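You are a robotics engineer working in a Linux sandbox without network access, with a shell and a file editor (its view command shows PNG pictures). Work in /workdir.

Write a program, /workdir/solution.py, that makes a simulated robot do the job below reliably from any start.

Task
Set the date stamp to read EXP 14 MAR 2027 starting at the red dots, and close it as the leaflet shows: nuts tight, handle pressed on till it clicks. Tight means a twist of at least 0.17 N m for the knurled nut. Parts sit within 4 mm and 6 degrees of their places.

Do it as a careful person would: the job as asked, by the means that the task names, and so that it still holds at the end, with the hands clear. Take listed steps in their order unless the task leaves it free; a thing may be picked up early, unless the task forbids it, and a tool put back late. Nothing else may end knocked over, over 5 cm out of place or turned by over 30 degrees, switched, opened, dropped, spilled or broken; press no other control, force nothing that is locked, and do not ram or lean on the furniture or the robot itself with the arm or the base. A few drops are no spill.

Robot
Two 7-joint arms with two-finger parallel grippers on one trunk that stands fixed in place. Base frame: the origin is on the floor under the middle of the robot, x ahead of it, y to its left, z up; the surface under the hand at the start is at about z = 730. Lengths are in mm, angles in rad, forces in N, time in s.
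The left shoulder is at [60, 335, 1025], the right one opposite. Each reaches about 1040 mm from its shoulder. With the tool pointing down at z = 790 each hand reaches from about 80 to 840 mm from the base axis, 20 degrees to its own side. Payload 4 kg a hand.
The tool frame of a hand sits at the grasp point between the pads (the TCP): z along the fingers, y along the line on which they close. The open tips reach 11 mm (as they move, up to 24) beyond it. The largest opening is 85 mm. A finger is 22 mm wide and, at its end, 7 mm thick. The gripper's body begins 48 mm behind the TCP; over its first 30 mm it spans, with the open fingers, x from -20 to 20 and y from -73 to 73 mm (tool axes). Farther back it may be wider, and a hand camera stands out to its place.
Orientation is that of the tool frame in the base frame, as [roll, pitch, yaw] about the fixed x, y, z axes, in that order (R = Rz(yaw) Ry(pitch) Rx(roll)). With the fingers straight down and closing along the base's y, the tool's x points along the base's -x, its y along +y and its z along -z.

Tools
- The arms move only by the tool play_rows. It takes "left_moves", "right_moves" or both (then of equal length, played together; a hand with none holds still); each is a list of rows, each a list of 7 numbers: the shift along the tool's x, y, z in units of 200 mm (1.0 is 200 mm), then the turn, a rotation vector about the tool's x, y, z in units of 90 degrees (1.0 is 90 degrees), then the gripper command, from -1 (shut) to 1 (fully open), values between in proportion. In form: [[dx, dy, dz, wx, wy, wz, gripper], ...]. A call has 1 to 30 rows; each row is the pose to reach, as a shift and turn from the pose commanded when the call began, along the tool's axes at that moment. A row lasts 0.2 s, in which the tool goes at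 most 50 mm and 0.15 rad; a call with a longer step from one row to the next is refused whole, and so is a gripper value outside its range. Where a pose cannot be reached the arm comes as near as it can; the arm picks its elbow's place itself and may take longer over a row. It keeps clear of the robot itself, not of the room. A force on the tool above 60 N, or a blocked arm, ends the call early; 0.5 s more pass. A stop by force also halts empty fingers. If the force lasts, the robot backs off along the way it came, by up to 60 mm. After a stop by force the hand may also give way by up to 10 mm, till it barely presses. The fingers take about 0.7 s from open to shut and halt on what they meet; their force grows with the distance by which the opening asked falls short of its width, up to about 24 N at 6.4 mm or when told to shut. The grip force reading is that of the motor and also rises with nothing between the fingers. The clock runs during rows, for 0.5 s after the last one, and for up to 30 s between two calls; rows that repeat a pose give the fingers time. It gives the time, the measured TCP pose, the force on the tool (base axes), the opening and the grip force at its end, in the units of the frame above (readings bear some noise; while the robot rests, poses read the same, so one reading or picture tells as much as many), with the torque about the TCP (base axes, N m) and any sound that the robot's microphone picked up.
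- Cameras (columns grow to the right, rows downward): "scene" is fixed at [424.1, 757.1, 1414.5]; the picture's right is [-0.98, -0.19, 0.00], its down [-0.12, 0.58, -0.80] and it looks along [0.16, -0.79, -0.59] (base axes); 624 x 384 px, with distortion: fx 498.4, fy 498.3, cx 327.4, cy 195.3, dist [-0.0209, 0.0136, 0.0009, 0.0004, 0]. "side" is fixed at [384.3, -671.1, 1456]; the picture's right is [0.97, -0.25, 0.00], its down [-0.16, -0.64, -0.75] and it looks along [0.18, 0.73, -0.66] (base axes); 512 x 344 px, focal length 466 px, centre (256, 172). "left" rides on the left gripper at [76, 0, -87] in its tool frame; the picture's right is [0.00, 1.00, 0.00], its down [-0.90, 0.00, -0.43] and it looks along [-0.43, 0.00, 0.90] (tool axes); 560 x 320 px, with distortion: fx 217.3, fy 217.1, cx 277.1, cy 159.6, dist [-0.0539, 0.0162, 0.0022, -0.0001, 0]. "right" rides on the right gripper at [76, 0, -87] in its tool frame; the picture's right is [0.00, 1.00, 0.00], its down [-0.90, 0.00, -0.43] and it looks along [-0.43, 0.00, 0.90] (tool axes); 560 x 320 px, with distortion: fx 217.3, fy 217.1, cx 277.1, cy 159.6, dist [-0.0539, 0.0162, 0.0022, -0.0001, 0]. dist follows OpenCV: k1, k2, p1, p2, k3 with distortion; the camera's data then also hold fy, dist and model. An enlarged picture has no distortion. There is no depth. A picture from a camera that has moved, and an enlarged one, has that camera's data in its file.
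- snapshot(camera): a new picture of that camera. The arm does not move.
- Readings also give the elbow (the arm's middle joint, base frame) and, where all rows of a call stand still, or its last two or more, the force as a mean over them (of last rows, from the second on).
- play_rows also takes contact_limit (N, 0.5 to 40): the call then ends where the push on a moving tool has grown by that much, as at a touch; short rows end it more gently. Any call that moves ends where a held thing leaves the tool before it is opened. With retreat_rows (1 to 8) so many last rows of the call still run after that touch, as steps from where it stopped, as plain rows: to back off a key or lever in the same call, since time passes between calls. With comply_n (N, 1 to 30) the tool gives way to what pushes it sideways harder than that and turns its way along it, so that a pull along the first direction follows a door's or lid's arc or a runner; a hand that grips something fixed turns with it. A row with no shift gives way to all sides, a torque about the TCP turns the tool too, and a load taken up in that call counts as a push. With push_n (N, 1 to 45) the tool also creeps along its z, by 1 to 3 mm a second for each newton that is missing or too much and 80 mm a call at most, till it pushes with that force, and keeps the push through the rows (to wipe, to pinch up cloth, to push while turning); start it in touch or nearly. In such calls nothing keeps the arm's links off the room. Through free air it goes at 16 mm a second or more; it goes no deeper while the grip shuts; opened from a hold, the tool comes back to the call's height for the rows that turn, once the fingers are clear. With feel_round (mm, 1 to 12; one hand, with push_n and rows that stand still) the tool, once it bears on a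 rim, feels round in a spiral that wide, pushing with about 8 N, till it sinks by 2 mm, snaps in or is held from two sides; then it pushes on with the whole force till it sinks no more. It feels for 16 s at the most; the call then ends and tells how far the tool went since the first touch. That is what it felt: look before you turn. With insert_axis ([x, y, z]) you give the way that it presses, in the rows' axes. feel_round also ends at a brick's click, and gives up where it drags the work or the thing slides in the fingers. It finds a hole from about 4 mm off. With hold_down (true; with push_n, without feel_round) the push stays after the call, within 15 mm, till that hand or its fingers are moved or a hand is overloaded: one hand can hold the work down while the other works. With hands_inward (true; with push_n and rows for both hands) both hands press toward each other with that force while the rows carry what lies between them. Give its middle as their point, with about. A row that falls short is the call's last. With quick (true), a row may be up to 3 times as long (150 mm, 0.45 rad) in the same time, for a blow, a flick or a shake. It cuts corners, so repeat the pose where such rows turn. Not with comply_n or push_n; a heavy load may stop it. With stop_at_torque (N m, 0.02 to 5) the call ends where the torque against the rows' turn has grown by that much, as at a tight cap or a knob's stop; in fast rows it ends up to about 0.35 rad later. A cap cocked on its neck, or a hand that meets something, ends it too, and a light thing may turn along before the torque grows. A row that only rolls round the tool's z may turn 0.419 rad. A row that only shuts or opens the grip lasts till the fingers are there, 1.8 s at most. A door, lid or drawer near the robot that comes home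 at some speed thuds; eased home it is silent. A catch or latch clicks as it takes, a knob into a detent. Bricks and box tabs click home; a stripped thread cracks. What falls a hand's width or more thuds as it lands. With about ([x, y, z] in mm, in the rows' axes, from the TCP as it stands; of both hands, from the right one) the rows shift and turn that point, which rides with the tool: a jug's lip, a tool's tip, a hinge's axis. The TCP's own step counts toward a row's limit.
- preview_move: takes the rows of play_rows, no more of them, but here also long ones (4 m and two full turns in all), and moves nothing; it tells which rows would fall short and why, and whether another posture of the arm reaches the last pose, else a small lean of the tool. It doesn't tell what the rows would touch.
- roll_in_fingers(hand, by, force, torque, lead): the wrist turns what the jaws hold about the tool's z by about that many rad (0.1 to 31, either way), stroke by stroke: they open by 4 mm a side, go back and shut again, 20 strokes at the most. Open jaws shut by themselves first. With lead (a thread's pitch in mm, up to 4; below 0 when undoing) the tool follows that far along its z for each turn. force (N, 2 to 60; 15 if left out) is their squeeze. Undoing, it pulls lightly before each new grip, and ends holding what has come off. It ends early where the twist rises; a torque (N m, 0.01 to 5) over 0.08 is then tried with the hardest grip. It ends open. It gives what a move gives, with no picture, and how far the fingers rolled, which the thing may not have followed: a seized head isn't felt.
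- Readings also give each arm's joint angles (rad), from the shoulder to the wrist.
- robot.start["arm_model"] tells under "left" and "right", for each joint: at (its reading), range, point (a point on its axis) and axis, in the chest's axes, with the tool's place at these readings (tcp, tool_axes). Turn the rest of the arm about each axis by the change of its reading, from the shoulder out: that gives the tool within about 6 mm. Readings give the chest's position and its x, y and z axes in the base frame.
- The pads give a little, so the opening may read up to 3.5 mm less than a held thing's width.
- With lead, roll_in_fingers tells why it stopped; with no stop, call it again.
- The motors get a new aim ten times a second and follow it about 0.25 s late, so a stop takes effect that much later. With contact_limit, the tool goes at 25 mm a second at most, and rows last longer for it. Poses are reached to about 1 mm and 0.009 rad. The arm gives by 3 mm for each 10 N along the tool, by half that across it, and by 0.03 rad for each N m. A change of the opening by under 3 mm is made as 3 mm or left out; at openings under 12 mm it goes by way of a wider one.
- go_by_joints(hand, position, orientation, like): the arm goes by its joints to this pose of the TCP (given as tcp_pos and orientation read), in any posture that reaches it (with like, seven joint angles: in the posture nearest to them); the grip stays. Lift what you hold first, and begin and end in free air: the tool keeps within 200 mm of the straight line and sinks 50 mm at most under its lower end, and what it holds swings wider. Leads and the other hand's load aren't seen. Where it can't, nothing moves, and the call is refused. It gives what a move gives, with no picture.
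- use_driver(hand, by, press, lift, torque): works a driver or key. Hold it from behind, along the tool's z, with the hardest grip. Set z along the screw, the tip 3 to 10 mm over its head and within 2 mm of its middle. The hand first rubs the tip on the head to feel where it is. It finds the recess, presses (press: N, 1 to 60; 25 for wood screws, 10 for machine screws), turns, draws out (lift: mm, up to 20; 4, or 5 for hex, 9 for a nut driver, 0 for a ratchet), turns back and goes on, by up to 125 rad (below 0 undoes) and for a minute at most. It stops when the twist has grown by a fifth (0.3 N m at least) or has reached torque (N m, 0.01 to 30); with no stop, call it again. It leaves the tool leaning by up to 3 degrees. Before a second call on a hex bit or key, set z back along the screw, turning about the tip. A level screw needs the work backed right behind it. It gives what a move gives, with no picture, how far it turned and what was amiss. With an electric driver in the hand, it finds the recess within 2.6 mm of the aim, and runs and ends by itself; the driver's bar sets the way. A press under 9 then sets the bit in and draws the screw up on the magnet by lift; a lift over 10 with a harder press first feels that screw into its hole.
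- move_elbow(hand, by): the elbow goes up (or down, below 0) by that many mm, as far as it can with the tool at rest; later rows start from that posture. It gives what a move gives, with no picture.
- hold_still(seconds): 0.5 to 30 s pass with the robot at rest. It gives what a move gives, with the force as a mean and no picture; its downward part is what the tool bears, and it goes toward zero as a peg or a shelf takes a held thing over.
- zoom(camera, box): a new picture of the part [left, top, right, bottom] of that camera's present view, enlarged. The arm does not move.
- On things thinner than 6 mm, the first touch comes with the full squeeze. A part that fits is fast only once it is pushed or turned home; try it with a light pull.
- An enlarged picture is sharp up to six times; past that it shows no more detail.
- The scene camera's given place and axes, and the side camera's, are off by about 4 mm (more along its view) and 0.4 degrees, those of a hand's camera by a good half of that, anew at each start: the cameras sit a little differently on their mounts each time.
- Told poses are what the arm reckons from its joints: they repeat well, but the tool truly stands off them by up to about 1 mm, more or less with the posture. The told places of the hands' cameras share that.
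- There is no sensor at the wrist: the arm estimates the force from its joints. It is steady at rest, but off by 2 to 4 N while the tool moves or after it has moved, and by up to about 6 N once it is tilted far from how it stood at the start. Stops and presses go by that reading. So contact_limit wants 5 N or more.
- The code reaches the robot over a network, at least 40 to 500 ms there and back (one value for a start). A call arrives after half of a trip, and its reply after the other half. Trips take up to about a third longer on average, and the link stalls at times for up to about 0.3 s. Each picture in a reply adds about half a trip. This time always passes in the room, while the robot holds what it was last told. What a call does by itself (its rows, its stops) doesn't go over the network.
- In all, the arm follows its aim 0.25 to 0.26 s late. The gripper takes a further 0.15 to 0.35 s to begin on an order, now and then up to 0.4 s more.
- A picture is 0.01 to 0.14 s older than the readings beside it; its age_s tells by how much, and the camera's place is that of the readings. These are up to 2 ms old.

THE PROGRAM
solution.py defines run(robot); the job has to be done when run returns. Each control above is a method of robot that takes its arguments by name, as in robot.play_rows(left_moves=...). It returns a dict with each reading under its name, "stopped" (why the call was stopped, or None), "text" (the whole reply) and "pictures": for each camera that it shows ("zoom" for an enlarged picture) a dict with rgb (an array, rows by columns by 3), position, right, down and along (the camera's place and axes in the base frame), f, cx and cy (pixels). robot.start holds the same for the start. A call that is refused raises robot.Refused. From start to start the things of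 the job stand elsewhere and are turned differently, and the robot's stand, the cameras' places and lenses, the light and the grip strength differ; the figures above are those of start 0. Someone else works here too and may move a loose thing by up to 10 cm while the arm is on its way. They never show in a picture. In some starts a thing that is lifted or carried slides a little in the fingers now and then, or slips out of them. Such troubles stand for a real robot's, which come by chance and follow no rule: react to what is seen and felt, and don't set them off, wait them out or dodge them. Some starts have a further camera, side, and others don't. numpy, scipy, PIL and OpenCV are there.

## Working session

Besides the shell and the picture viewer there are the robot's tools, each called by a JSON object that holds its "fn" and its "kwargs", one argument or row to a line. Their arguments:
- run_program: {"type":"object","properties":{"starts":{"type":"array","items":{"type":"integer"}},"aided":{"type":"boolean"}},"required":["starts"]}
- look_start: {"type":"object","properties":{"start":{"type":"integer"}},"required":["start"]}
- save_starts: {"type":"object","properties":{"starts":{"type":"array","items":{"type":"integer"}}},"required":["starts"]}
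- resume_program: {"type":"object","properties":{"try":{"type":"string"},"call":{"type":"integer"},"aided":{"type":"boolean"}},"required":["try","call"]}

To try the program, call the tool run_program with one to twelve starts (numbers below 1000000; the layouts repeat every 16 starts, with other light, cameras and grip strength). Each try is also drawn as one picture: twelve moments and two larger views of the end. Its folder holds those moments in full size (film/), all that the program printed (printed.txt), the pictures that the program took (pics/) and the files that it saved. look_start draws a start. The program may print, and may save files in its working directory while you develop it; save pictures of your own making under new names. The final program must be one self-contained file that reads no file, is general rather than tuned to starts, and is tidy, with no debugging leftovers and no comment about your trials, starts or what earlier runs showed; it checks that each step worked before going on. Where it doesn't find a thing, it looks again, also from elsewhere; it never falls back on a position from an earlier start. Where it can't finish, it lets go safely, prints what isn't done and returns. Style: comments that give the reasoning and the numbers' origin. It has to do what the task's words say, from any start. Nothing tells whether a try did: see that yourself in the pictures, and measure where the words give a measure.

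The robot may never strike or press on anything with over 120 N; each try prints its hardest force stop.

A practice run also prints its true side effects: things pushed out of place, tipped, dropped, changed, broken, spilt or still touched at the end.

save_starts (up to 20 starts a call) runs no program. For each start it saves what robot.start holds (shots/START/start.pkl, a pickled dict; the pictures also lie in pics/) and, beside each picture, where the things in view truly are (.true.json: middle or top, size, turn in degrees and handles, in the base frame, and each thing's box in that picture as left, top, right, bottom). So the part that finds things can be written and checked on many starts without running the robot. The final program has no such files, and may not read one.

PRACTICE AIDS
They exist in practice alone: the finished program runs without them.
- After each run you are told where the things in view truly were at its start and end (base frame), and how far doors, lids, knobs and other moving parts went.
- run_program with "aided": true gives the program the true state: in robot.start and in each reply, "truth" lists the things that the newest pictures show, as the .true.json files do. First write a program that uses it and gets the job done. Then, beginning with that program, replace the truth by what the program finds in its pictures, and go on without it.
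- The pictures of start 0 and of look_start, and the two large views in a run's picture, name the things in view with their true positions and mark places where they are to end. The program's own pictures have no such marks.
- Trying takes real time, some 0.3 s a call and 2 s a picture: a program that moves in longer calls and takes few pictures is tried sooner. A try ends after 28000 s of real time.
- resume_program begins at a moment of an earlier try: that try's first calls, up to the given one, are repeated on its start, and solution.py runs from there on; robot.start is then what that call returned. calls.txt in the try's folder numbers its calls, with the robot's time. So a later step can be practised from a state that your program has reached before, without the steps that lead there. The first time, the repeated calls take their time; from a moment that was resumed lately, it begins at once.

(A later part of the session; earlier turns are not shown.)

View /workdir/v/a.png

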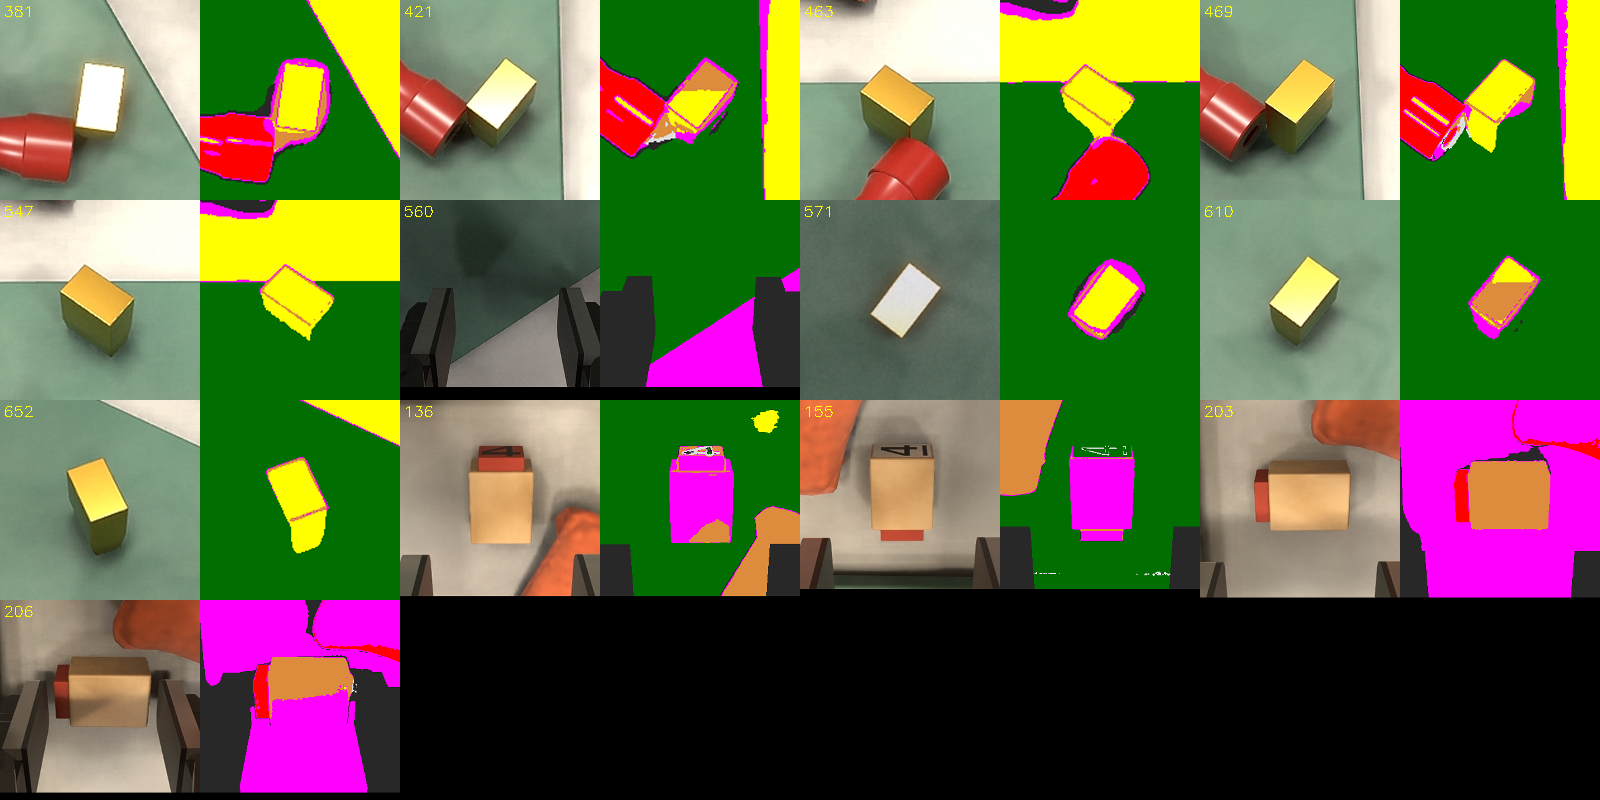

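```bash
cd /workdir && ls && wc -l src/*.py && cat build.py && cat src/40_picture.py
```

```text
__pycache__
all22.sh
base0.py
build.py
cal4.pkl
cal7.pkl
dbg.py
ds.py
e1.py
e10.py
e11.py
e12.py
e13.py
e14.py
e15.py
e16.py
e17.py
e18.py
e19.py
e2.py
e3.py
e4.py
e5.py
e6.py
e7.py
e8.py
e9.py
e_tmp.py
ed.py
exp1.py
exp2.py
exp3.py
expc.py
expd.py
exph.py
exph2.py
exph3.py
expn.py
expn2.py
expr.py
expw.py
fake.py
g1.py
g2.py
g3.py
geo.py
labels.pkl
lg.py
lib.py
log.txt
mksheet.py
mont.py
old_grasps.py
pairs.pkl
pics
resume.txt
runs
shots
solution.py
src
src_020
src_025
src_033
src_035
src_040
src_041
src_047
start0
t1.py
t10.py
t11.py
t12.py
t13.py
t14.py
t15.py
t16.py
t17.py
t18.py
t19.py
t2.py
t20.py
t21.py
t22.py
t23.py
t24.py
t25.py
t26.py
t27.py
t28.py
t29.py
t3.py
t30.py
t31.py
t32.py
t33.py
t34.py
t35.py
t36.py
t37.py
t38.py
t39.py
t4.py
t40.py
t41.py
t42.py
t43.py
t44.py
t45.py
t46.py
t47.py
t48.py
t5.py
t6.py
t7.py
t8.py
t9.py
v
    10 src/00_head.py
   132 src/10_geometry.py
    64 src/15_labels.py
   222 src/20_parts.py
   262 src/30_arm.py
   144 src/40_picture.py
   119 src/45_fitting.py
   212 src/50_finding.py
    94 src/60_grasps.py
   206 src/70_bench.py
   361 src/80_handling.py
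   293 src/90_job.py
  2119 total
import glob,sys,re
final='final' in sys.argv
src=''.join(open(f).read() for f in sorted(glob.glob('/workdir/src/[0-9]*.py')))
if final:
    src=re.sub(r'#DBG<\n.*?#DBG>\n','',src,flags=re.S)
    src=''.join(l for l in src.splitlines(True) if not l.rstrip().endswith('#DBG'))
src=src.replace('  #FINAL','') if final else ''.join(l for l in src.splitlines(True) if '#FINAL' not in l)
open('/workdir/lib.py','w').write(src)
extra=[a for a in sys.argv[1:] if a.endswith('.py')]
for e in extra: src+='\n'+open(e).read()
open('/workdir/solution.py','w').write(src.rstrip()+'\n')


# ---------------------------------------------------------------- pictures

def ramp(value, low, high):
    """-1 at low, 1 at high, straight in between."""
    return np.clip(2 * (value - low) / (high - low) - 1, -1, 1)


class Picture:
    """An enlarged (so undistorted) picture from a hand's camera."""

    def __init__(self, data, arm):
        self.arm, self.tool, self.opening = arm, arm.now, arm.width
        self.told = pose(Rotation.from_matrix(np.array([data["right"], data["down"], data["along"]]).T).as_matrix(),
                         data["position"])
        self.f, self.centre = data["f"], np.array([data["cx"], data["cy"]])
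        self.rgb = cv2.GaussianBlur(data["rgb"].astype(np.float32), (0, 0), 0.9)
        self.size = np.array(self.rgb.shape[1::-1])

    @property
    def camera(self):
        return self.told @ self.arm.mount

    def pixels(self, points):
        seen = carry(inv(self.camera), points)
        return self.centre + self.f * seen[..., :2] / np.maximum(seen[..., 2:], 1)

    def point(self, pixels, z):
        """Where the rays through these pixels meet the height z."""
        rays = np.insert((pixels - self.centre) / self.f, 2, 1, axis=-1) @ self.camera[:3, :3].T
        return at(self.camera) + rays * (z - self.camera[2, 3]) / np.minimum(rays[..., 2:], -1e-3)

    def scale(self, point):
        """Pixels per mm at a point."""
        return self.f / carry(inv(self.camera), point)[..., 2]

    def inside(self, points, margin=3):
        pixels = self.pixels(points)
        return ((pixels > margin) & (pixels < self.size - margin)).all(-1)

    def shows(self, points, margin=3):
        """Which points lie in the picture and above the fingers, which rise from its lower edge."""
        x, _, z = np.moveaxis(carry(inv(self.tool), points) - CAMERA, -1, 0)
        return self.inside(points, margin) & (-x < 0.53 * z)      # the tips' corners stand at 0.58

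    @staticmethod
    def sample(image, pixels):
        flat = pixels.reshape(-1, pixels.shape[-2], 2).astype(np.float32)
        values = cv2.remap(image, flat[..., 0], flat[..., 1], cv2.INTER_LINEAR, borderMode=cv2.BORDER_CONSTANT)
        return values.reshape(pixels.shape[:-1] + image.shape[2:])

    @cached_property
    def tones(self):
        """Redness, blueness and brightness as logarithms against the green mat, which takes out the
        camera's colour cast and exposure. The mat is the greenest large area."""
        r, g, b = np.moveaxis(np.log(self.rgb + 4), -1, 0)
        tones = np.dstack([r - g, b - g, g])
        lit = tones[::4, ::4][g[::4, ::4] > np.log(30)]
        other = lit[:, :2].max(1)
        mat = np.median(lit[other <= np.percentile(other, 8)], 0)
        for _ in range(4):
            mat = np.median(lit[np.abs(lit - mat)[:, :2].sum(1) < 0.12], 0)
        return tones - mat

    def hidden(self, points, boxes):
        """Which points have one of these boxes in the 45 mm between them and the camera."""
        sight = points[:, None] + unit(at(self.camera) - points)[:, None] * np.arange(3, 46, 3)[:, None]
        return np.any([(box.distance(sight) < 1).any(1) for box in boxes] + [np.zeros(len(points), bool)], 0)

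    def match(self, edges, t, reach, hiders):
        """For the edge points in view (rows of place and direction), the strongest colour step across
        each, within reach mm. Returns the points, the pixels found and the way across in mm per pixel."""
        points = carry(t, edges[:, :3])
        keep = self.inside(points, 6) & ~self.hidden(points, hiders)
        keep[keep] = self.free[tuple(self.pixels(points[keep]).astype(int).T[::-1])]
        if not keep.any():
            return np.zeros((0, 3)), np.zeros((0, 2)), np.zeros((0, 2))
        edges, scale, pixels = edges[keep], self.scale(points[keep]), self.pixels(points[keep])
        along = unit(self.pixels(carry(t, edges[:, :3] + 0.1 * edges[:, 3:])) - pixels)
        across = along[:, ::-1] * (1, -1)
        far = np.ceil(max(2, reach * scale.mean())) + 1
        steps = np.arange(-far, far + 0.1, 0.5)
        lines = pixels[:, None] + steps[:, None] * across[:, None]
        colours = sum(self.sample(self.rgb, lines + k * along[:, None]) for k in (-1.5, 0, 1.5))
        rise = np.linalg.norm(colours[:, 2:] - colours[:, :-2], axis=2)
        peak = np.clip(rise.argmax(1), 1, len(steps) - 4)
        before, top, after = (rise[np.arange(len(peak)), peak + k] for k in (-1, 0, 1))
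        between = np.clip((before - after) / np.minimum(2 * (before - 2 * top + after), -1e-6), -1, 1)
        return edges[:, :3], pixels + (steps[peak + 1] + between / 2)[:, None] * across, across / scale[:, None]

    @cached_property
    def votes(self):
        """For each colour, how well each pixel fits it, from -1 to 1. The ramps lie between the clusters
        of (redness, blueness): mat (0, 0), greys (0.26, 0.1), wood (0.41, -0.3), brass (0.47, -0.8),
        red (1.4, -0.05) and the mat through the plate (0.03, 0.055)."""
        red, blue, light = np.moveaxis(self.tones, -1, 0)
        least = np.minimum.reduce
        grey = least([ramp(red, 0.08, 0.2), ramp(red, 0.5, 0.38), ramp(blue, -0.12, 0)])
        white = ramp(self.rgb.min(2), 170, 200)           # so bright that the camera cuts off its colour
        wood = least([ramp(blue, -0.05, -0.2), ramp(red, 0.15, 0.3)])
        # wood in so strong a light that its red is cut off keeps only a third of its yellowness
        pale = least([ramp(self.rgb[..., 0], 235, 250), ramp(blue, 0.04, -0.06), ramp(self.rgb[..., 2], 215, 190)])
        dark = least([grey, ramp(light, 0.05, -0.2)])
        black = least([ramp(light, -1, -1.3), ramp(red, 0.6, 0.45)])      # darker than shadows, whatever it mirrors
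        glare = least([ramp(light, 0.45, 0.65), ramp(blue, 0, -0.2)])
        glass = ramp(cv2.GaussianBlur(blue, (0, 0), 1), 0.005, 0.05)
        return self.free * np.array([
            least([ramp(red, 0.2, 0.08), -white]),
            least([np.maximum(wood, pale), ramp(blue, -0.7, -0.5), ramp(red, 0.8, 0.6)]),
            least([np.maximum.reduce([ramp(blue, -0.35, -0.6), glare, np.minimum(white, 0)]), ramp(red, 0.85, 0.65)]),
            least([ramp(red, 0.5, 0.85), ramp(blue + 0.2 * red, -0.06, 0.04)]),       # not orange
            dark, np.maximum(dark, black), np.maximum(grey, white), glass], np.float32)

    def outline(self, boxes, margin=0.0):
        """The pixels that these boxes cover."""
        mask = np.zeros(self.size[::-1], np.uint8)
        for box in boxes:
            corners = carry(box.pose, shell(-box.half - margin, box.half + margin, 40))
            corners = corners[carry(inv(self.camera), corners)[:, 2] > 10]       # those in front of the lens
            if len(corners) > 2:
                cv2.fillConvexPoly(mask, cv2.convexHull(np.rint(self.pixels(corners)).astype(np.int32)), 1)
        return mask > 0

    @cached_property
    def free(self):
        """The pixels that the hand's own fingers leave free."""
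        return ~self.outline([Box(self.tool @ side, *box, margin) for side in (np.eye(4), turn(Z, np.pi))
                              for box, margin in zip(finger_boxes(self.opening), (0.5, 1.5, 4, 4))])

    def overlap(self, skin, poses, votes):
        """For each pose of a skin, the sum of the votes over the pixels it covers, and their number."""
        local = inv(self.camera) @ poses
        turned = local[:, :3, :3].transpose(0, 2, 1)
        points = skin[:, :3] @ turned + local[:, None, :3, 3]
        area = np.maximum(0, -((skin[:, 3:6] @ turned) * points).sum(-1)) * self.f ** 2 / points[..., 2] ** 3
        pixels = self.centre + self.f * points[..., :2] / points[..., 2:]
        area *= ((pixels > 0) & (pixels < self.size - 1)).all(-1)
        pixels[..., 1] += skin[:, 6] * self.size[1]        # the colours' maps are read as one tall picture
        return (area * self.sample(votes.reshape(-1, self.size[0]), pixels)).sum(1), area.sum(1)

    def brightness(self, point):
        """The picture in grey, as soft at this point as the label sheets are (0.5 mm)."""
        return cv2.GaussianBlur(self.rgb.mean(2), (0, 0), np.sqrt(max(0.1, (0.5 * self.scale(point)) ** 2 - 1.5)))
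```

```bash
cd /workdir && cat src/80_handling.py
```

```text
# ---------------------------------------------------------------- taking parts and putting them down

PICK_GAPS = (8, 5.5, 3.5)        # room beside each pad on the way to a part, the most that neighbours allow
LEAVE_GAPS = (4,)
TOUCH = 8.0                      # N; the force reading is off by up to 6 N
NUT_DROP = 7.5                   # in turning a nut over, the pads may meet the board up to this much before it does
SPARES = [BLOCKS[name] for name in ("3", "5", "MAY")]       # not needed, so left where they are


class Handler(Bench):
    """Gets a loose part into the fingers, in a grasp in which it can be fitted."""

    def __init__(self, robot):
        super().__init__(robot)
        self.lost_at = None           # where a part was last seen before it went missing
        self.misses = []              # the poses at which parts turned out not to be
        self.lay = None               # the way the part in the fingers lay before it was taken

    def doubt(self, thing):
        return sum(gap(thing.pose, t) < 15 for t in self.misses)

    def choose(self, kind):
        """The handiest loose part of a kind, searched for ever more widely if none is known.
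        Each miss at a place costs one more search before that place is believed again."""
        first = 0 if self.lost_at is None else 1
        if first:
            self.look_again(kind)
        for search in range(first, 6):
            trusted = [thing for thing in self.things if self.doubt(thing) <= search]
            # a label that is nowhere to be seen must be on a block that has tipped over
            tipped = [thing for thing in trusted if kind.label is not None and thing.kind in TIPPED
                      and thing.kind.half[0] == kind.half[0]]
            known = [thing for thing in trusted if thing.kind is kind
                     or thing in tipped and on_frame(self.frame, at(thing.pose))] or tipped
            if known:
                return min(known, key=lambda thing: (self.doubt(thing), not on_board(self.frame, at(thing.pose), -5),
                                                     thing.match < 0.4, gap(thing.pose, self.frame)))
            self.survey_board(15 * search - 35)
        raise Trouble(f"no {kind.name} was found")

    def look_again(self, kind):
        """Search round the place where a part went missing and, if it is not on the board there, on the stamp."""
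        point, self.lost_at, before = self.lost_at, None, self.things
        place = carry(inv(self.frame), point)[:2]
        self.survey(np.clip(place + [(0, 0), (-70, 60), (-70, -60), (70, -60), (70, 60)], (-330, -200), (330, 110)))
        turned_up = [thing for thing in self.things if (thing.kind is kind or thing.kind in TIPPED) and thing.match > 0.4
                     and all(gap(thing.pose, old.pose) > 8 for old in before)]
        if not turned_up and kind is not PLATE and on_frame(self.frame, point, 40):
            point = carry(self.frame, (np.clip(place[0], -70, 70), 0, 10))
            pictures = [self.go_look(point, 260, yaw=yaw, tilt=tilt).picture(point, 200)
                        for yaw, tilt in ((0, 15), (-60, 40), (60, 40))]
            stray = find_on_stamp(pictures, self.frame, self.fitted, kind)
            self.link.log("stray", stray and (stray.kind.name, carry(inv(self.frame), at(stray.pose)).round(1), round(np.degrees(lean(stray.pose))), round(stray.match, 2)))  #DBG
            if stray:
                self.things = [thing for thing in self.things if gap(thing.pose, stray.pose) > 20] + [stray]

    def miss(self, thing, why):
        """Strike a part off the list, to be looked for again."""
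        self.things = [other for other in self.things if other is not thing]
        self.lost_at = at(thing.pose)
        self.misses.append(thing.pose)
        return Missed(f"the {thing.kind.name} {why}")

    def inspect(self, thing):
        """Look at a part and its neighbours from close by. Returns the part as it is now. After each miss the view
        is from another side and slant: a lamp's glint can burn out the wedge's top over some 20 degrees."""
        before, size, doubt = thing.pose, thing.kind.half.max(), self.doubt(thing)
        yaw, tilt = ((0, 15), (60, 35), (-60, 45))[doubt % 3]
        arm = self.go_look(at(before), 180 + 2.5 * size, yaw=yaw, tilt=tilt)
        picture, on_stamp = arm.picture(at(before), 120 + 1.5 * size), on_frame(self.frame, at(before), 10)
        if not on_stamp:
            near = [new for new in self.take_stock([picture]) if gap(new.pose, before) < 20]
            if not near:
                raise self.miss(thing, "is not where it was")
            thing = min(near, key=lambda new: gap(new.pose, before))
        if thing.kind is NUT:
            thing.pose = nut_pose(picture, thing.pose, before)
        if thing.kind is WEDGE:
            thing.pose, share = wedge_pose([picture], thing.pose)
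            doubt += share < 0.85
        tipped = lean(thing.pose) > 0.2 and thing.kind is not HANDLE
        if on_stamp or doubt or tipped or not on_board(self.frame, at(thing.pose), 20):
            self.look_all_round(thing, picture)
        return thing

    def look_all_round(self, thing, picture):
        """One picture does not tell what a part stands on or how it leans, so take two more from the sides."""
        point, size = at(thing.pose), thing.kind.half.max()
        pictures = [picture] + [self.go_look(point, 140 + 2.5 * size, yaw=yaw, tilt=45).picture(point, 80 + 1.5 * size)
                                for yaw in (-60, 60)]
        if thing.kind is WEDGE:
            thing.pose, _ = wedge_pose(pictures, thing.pose)
        if thing.kind in TIPPED and not on_frame(self.frame, point, 10):
            # from above, a narrow block on its side looks the same as a wide one on its end
            spot = np.r_[point[:2], floor(self.frame, point)]
            seen = fit_part([(view, view.votes) for view in pictures], TIPPED, [spot]) or thing
            thing.kind, thing.pose = seen.kind, seen.pose
        tips = 0.3 * (lean(thing.pose) > 0.2 and not thing.kind.round)
        sight = unit(at(thing.pose) - at(picture.camera))
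        fits = [refit(pictures, thing.kind, shift(*rise * sight / sight[2]) @ thing.pose, (2, 2, 3, tips, tips, 1.5 / size))
                for rise in (0, BOARD - TABLE, TABLE - BOARD)]
        self.link.log("views", *[fit and (at(fit.pose).round(1), round(np.degrees(lean(fit.pose))), round(fit.match, 2)) for fit in fits])  #DBG
        if not any(fits):
            raise self.miss(thing, "does not look the same from other sides")
        thing.pose = max(filter(None, fits), key=lambda fit: fit.match).pose
        # That is good to 4 mm and 12 degrees, so a part that is as near as this to lying flat does lie flat.
        rest = thing.kind.settled(thing.pose)
        flat = level(thing.pose @ inv(rest), floor(self.frame, at(thing.pose))) @ rest
        if abs(flat[2, 3] - thing.pose[2, 3]) < 5 and lean(thing.pose @ inv(rest)) < 0.25:
            seen = refit(pictures, thing.kind, flat, np.multiply(FLAT, (2, 2, 0, 0, 0, 1.5 / size)))
            thing.pose = seen.pose if seen else flat
            self.link.log("flat", at(thing.pose).round(1))  #DBG

    def fit_for(self, arm, kind, grasp, goal):
        """The tool's pose and opening with which this arm can fit a part in this grasp, or None."""
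        return reach_for(arm, kind, grasp, goal, self.obstacles(), LEAVE_GAPS)

    def holds(self, kind, t, *others):
        """The pairs of arm and grasp that suit a part at pose t and, if any are given, at one of the other poses."""
        also = {grasp for other in others for grasp in usable(kind, other)}
        return [(arm, grasp) for grasp in usable(kind, t) if grasp in also or not others for arm in self.by_turn()]

    def ways_to_take(self, thing, holds, t=None):
        """Those of the holds (arm, grasp) in which a part can be taken, where it is or at the pose t,
        each with the tool's pose and the opening."""
        boxes = self.obstacles([thing])
        for arm, grasp in holds:
            reach = reach_for(arm, thing.kind, grasp, thing.pose if t is None else t, boxes, PICK_GAPS)
            if reach:
                yield arm, grasp, *reach

    def spots(self, thing):
        """Free places on the board in front of the frame or beside it. First come those with room all round,
        within easy reach of both arms and away from the edge, over which a part that slips could roll."""
        places = carry(self.frame, cells((-250, -170, BOARD), (250, 110, BOARD), 20))
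        boxes = self.obstacles([thing] if thing.kind is PLATE else [])[2:]
        room = np.min([box.distance(places + 10 * Z) for box in boxes], 0)
        stretch = np.max([np.linalg.norm((places - arm.shoulder)[:, :2], axis=1) for arm in self.arms], 0)
        cost = (6 * np.maximum(0, 65 - room) + np.abs(stretch - 600) + 0.3 * np.linalg.norm(places - at(self.frame), axis=1)
                + sum(35 * ~on_board(self.frame, places, margin) for margin in (50, 70, 90)))
        chosen = []
        for k in np.argsort(cost):
            if room[k] > 38 and all(np.linalg.norm(places[k] - other) > 55 for other in chosen):
                chosen.append(places[k])
        return chosen[:12]

    def places(self, thing, rests, wanted):
        """Poses on free spots of the board, lying in one of the ways rests, from which a part could be taken
        in one of the holds wanted (None: in any)."""
        kind, boxes = thing.kind, self.obstacles([thing])[2:]
        for spot, angle, rest in product(self.spots(thing), range(0, 360, 45), rests):
            t = shift(*spot) @ turn(Z, heading(self.frame) + rad(angle)) @ rest
            fits = clearance(moved(t, kind.balls), boxes) > 5 and on_board(self.frame, carry(t, kind.balls[:, :3])).all()
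            if fits and (wanted is None or any(self.ways_to_take(thing, wanted, t))):
                yield t

    def restage(self, thing, rests, wanted):
        """A way to take a part so that it can be put down at one of those places, and the places; or None."""
        ways = list(islice(self.ways_to_take(thing, self.holds(thing.kind, thing.pose, *rests)), 12))
        places = self.places(thing, rests, wanted) if ways else []
        for t in places:
            for way in ways:
                if way[1] in usable(thing.kind, t) and any(self.ways_to_take(thing, [way[:2]], t)):
                    return way, chain([t], places)
        return None

    def plan(self, thing, fitting):
        """The next move with a part, or None: the way to take it and, unless it can go straight into the stamp,
        places to leave it. fitting: the holds in which it could be fitted; None if its label is not yet known."""
        kind = thing.kind
        if lean(thing.pose) < 0.2:
            way = next(self.ways_to_take(thing, fitting or []), None)
            return (way, None) if way else self.restage(thing, [kind.upright], fitting)
        # A quarter turn takes a grasp that leans by 45 degrees, so a part on its head goes on its side first.
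        turns = [turn(axis, rad(angle)) for axis in (X, Y) for angle in (90, -90)] if lean(thing.pose) > 2.4 else [np.eye(4)]
        rests, lying = [raised(kind.resting(t), NUT_DROP * (kind is NUT)) for t in turns], kind.settled(thing.pose)
        # If the hand cannot lean that way here, the part is first moved as it lies. So is one from beside the board,
        # where a leaning hand could meet other things on the table.
        moves = [(rests, fitting if len(rests) == 1 else None), ([lying], self.holds(kind, lying, *rests))]
        if not on_board(self.frame, at(thing.pose)):
            moves.reverse()
        return next(filter(None, (self.restage(thing, *move) for move in moves)), None)

    def make_room(self, thing, fitting):
        """For a part that the fingers cannot get at: a neighbour and the move that takes it out of the way,
        or else the part itself and a move that passes closer to the neighbours."""
        others = [other for other in self.things
                  if other is not thing and other.kind not in SPARES and gap(other.pose, thing.pose) < 130]
        for other in sorted(others, key=lambda other: gap(other.pose, thing.pose)):
            self.things.remove(other)
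            in_the_way = self.plan(thing, fitting)
            self.things.append(other)
            if in_the_way and self.restage(other, [other.kind.settled(other.pose)], None):
                other = self.inspect(other)
                return other, self.restage(other, [other.kind.settled(other.pose)], None)
        self.margin = 0
        move = self.plan(thing, fitting)
        self.margin = MARGIN
        return thing, move

    def clear_place(self, goal):
        """Move the loose part that lies nearest to a place in the stamp; a spare one only if there is no other."""
        near = [thing for thing in self.things if clearance(balls([at(goal)], 70), thing.boxes()) < 0]
        if not near:
            raise Trouble("a place in the stamp is out of reach")
        thing = self.inspect(min(near, key=lambda thing: (thing.kind in SPARES, gap(thing.pose, goal))))
        move = self.restage(thing, [thing.kind.settled(thing.pose)], None)
        if move is None:
            raise self.miss(thing, "is in the way and cannot be moved")
        way, places = move
        self.pick(thing, *way)
        self.put_down(way[0], places)

    def fetch(self, kind, goal):
        """Take a part of this kind so that it can be fitted at the pose goal. Returns the arm."""
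        fitting = [(arm, grasp) for arm, grasp in self.holds(kind, goal) if grasp.fits and self.fit_for(arm, kind, grasp, goal)]
        if not fitting:
            self.clear_place(goal)
            raise Missed(f"something lay in the way of fitting the {kind.name}")
        for _ in range(6):
            thing = self.inspect(self.choose(kind))
            if thing.kind is kind or thing.kind in TIPPED:
                wanted = fitting if thing.kind is kind else None
                move = self.plan(thing, wanted)
                if move is None:
                    thing, move = self.make_room(thing, wanted)
                if move is None:
                    self.unbar()
                    raise self.miss(thing, "cannot be taken where it is")
                way, places = move
                self.pick(thing, *way)
                if places is None:
                    return way[0]
                self.put_down(way[0], places)
        raise Missed(f"the {kind.name} could not be got into the right grasp")

    def close_up(self, arm, kind, t):
        picture = arm.picture(at(t), max(70, 1.4 * kind.half[0]))
        if kind is PLATE:         # its faint edges cannot be made out against the stamp
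            picture.free &= ~picture.outline(stamp_frame(self.frame) + [box for thing in self.fitted for box in thing.boxes()], 3)
        return picture

    def see_standing(self, arm, thing):
        """A loose part as this hand's camera sees it, or None. Under 30 degrees above the board,
        a view tells the part's height but hardly its distance."""
        sight, spin = unit(at(thing.pose) - at(arm.camera())), 1 / thing.kind.half.max()
        across = unit(np.cross(sight, Z))
        spread = (2, 2, 0, 0, 0, spin) if sight[2] < -0.5 else (2, 0, 1.5, 0, 0, spin)
        return refit([self.close_up(arm, thing.kind, thing.pose)], thing.kind, thing.pose, spread,
                     np.c_[across, np.cross(Z, across), Z])

    def pick(self, thing, arm, grasp, tool, opening):
        """Take a part. It is looked at before each move towards it, since someone may shift it."""
        kind = thing.kind
        self.link.log("pick", kind.name, arm.name, at(thing.pose).round(1), at(tool).round(1), np.degrees([heading(tool), tool_lean(tool)]).round(), opening, (six(grasp.pose)[:3]).round(1), round(grasp.merit, 2))  #DBG
        arm.set_fingers(opening)
        self.travel(arm, hover(tool))
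        for down in (False, True):
            seen = self.see_standing(arm, thing)
            self.link.log("seen", seen and ((at(seen.pose) - at(thing.pose)).round(2), round(np.degrees(six(seen.pose @ inv(thing.pose))[5]), 2), round(seen.match, 2)))  #DBG
            if seen is None or gap(seen.pose, thing.pose) > (3.5 if down else 7):
                arm.barred.append(tool)       # should it only be hard to see from here, come another way next time
                raise self.miss(thing, "has moved")
            # a round part's turn does not matter
            spin = inv(seen.pose) @ pose(thing.pose[:3, :3], at(seen.pose)) if kind.round and on_end(thing.pose) else np.eye(4)
            tool, thing.pose = seen.pose @ spin @ inv(thing.pose) @ tool, seen.pose @ spin
            if not down:
                arm.steer(backed(tool, 20), 15)
                if arm.steer(tool, 5, contact_limit=TOUCH)["stopped"]:
                    if gap(tool, arm.now) > 3.5:
                        raise self.miss(thing, "cannot be reached: the fingers touch something")
                    # the table is a little higher than reckoned, and the part with it
                    rise = arm.now[2, 3] + 1 - tool[2, 3]
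                    tool, thing.pose = raised(tool, rise), raised(thing.pose, rise)
                    arm.slide(Z)
        if gap(tool, arm.now) > 1:
            arm.steer(tool)
        if abs(arm.set_fingers(0) - grasp.width) > 4:
            arm.set_fingers(opening)
            raise self.miss(thing, "is not between the pads as it should be")
        self.things.remove(thing)
        # the pads centre the part between them and square it up
        off = carry(inv(arm.now), at(tool)) * (1, 0, 1)
        arm.held, arm.grasp = Thing(kind, shift(*off) @ inv(grasp.pose)), grasp
        self.lay = kind.settled(thing.pose)
        self.close_up(arm, kind, thing.pose)  #DBG
        self.lift(arm)

    def lift(self, arm):
        """Lift the part just taken. The table may end 15 mm beyond the board, so a part from near the board's edge
        is lifted slantwise, in over the board, as far as its neighbours leave room."""
        place = carry(inv(self.frame), at(arm.now @ arm.held.pose))[:2]
        inward = self.frame[:3, :2] @ (np.clip(place, *np.add(BOARD_SIZE, [[55], [-55]])) - place)
        body, boxes = moved(arm.now, arm.body(arm.width)), self.obstacles()
        ways = [LIFT * Z + share * inward for share in (1, 0.5) if inward.any()]
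        way = next((way for way in ways if arm.posture(shift(*way) @ arm.now) is not None
                    and all(clearance(moved(shift(*way * k / 8), body), boxes) > 0 for k in range(1, 9))), LIFT * Z)
        self.link.log("lift", way.round(), inward.round())  #DBG
        arm.slide(way, 12)

    def see_held(self, arm):
        """Measure where the part is between the pads. Returns whether it still sits about as it was taken."""
        kind, tool = arm.held.kind, arm.now
        taken, axes = tool @ arm.held.pose, np.c_[unit(np.cross(tool[:3, 1], Z)), tool[:3, 1], Z]
        # the plate can swivel about its pin, and the top-heavy handle can keel over about the closing line
        spread = {PLATE: (2, 0.5, 0, 0, 0, 0.03), HANDLE: (2, 0.5, 1.5, 0, 0.06, 0)}.get(kind, (2, 0.5, 0, 0, 0, 0))
        seen = refit([self.close_up(arm, kind, taken)], kind, taken, spread, axes)
        self.link.log("held", seen and (((at(seen.pose) - at(taken)) @ axes).round(2), np.degrees(six(seen.pose @ inv(taken))[3:] @ axes).round(2), round(seen.match, 2)))  #DBG
        if seen is None or lean(seen.pose @ inv(taken)) > 0.12:      # the hand has no room to make up for more
            return False
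        arm.held.pose = inv(tool) @ seen.pose
        return gap(seen.pose, taken) < 4

    def put_down(self, arm, places):
        """Put the held part down at the first of these poses that the arm can get to and that is free."""
        kind, occupied = arm.held.kind, []
        for place in places:
            suits = arm.grasp in usable(kind, place) and all(gap(place, other) > 30 for other in occupied)
            reach = suits and reach_for(arm, kind, arm.grasp, place, self.obstacles(), PICK_GAPS)
            if not reach:
                continue
            tool, opening = reach
            self.link.log("put", at(place).round(1), np.degrees([heading(tool), tool_lean(tool)]).round())  #DBG
            try:
                self.travel(arm, raised(tool, LIFT))
            except Blocked:
                continue
            place = tool @ inv(arm.grasp.pose)
            # only a view down on an upright part tells how it has slid
            if lean(place) < 0.2 and unit(at(arm.camera()) - at(raised(place, LIFT)))[2] > 0.6:
                self.see_held(arm)
                tool = place @ inv(arm.held.pose)
            if arm.steer(raised(tool, -4 - NUT_DROP * (kind is NUT)), 4, contact_limit=TOUCH)["stopped"]:
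                if arm.now[2, 3] > tool[2, 3] + 12:      # more than it can have slid: something lies there
                    occupied.append(place)
                    arm.slide((arm.aloft - arm.now[2, 3]) * Z)
                    continue
                arm.slide(0.5 * Z)
            self.things.append(Thing(kind, place))
            return self.let_go(arm, opening)
        raise Trouble(f"there is no place to put the {kind.name} down")

    def let_go(self, arm, opening):
        arm.held = None
        arm.set_fingers(opening)
        arm.play([backed(arm.order, 8), backed(arm.order, 20), hover(arm.order)])

    def back_off(self):
        """After a miss: get the hand up, and empty. A part that it still holds is put down, to be taken anew."""
        arm = self.active
        if arm is None:
            return
        if arm.held and not arm.holding:
            self.lost_at, arm.held = carry(arm.now, at(arm.held.pose)), None
        if arm.aloft > arm.now[2, 3] + 2:
            arm.slide((arm.aloft - arm.now[2, 3]) * Z, 10)
        if arm.held:
            kind = arm.held.kind
            self.put_down(arm, self.places(arm.held, [kind.upright, self.lay], None))
```

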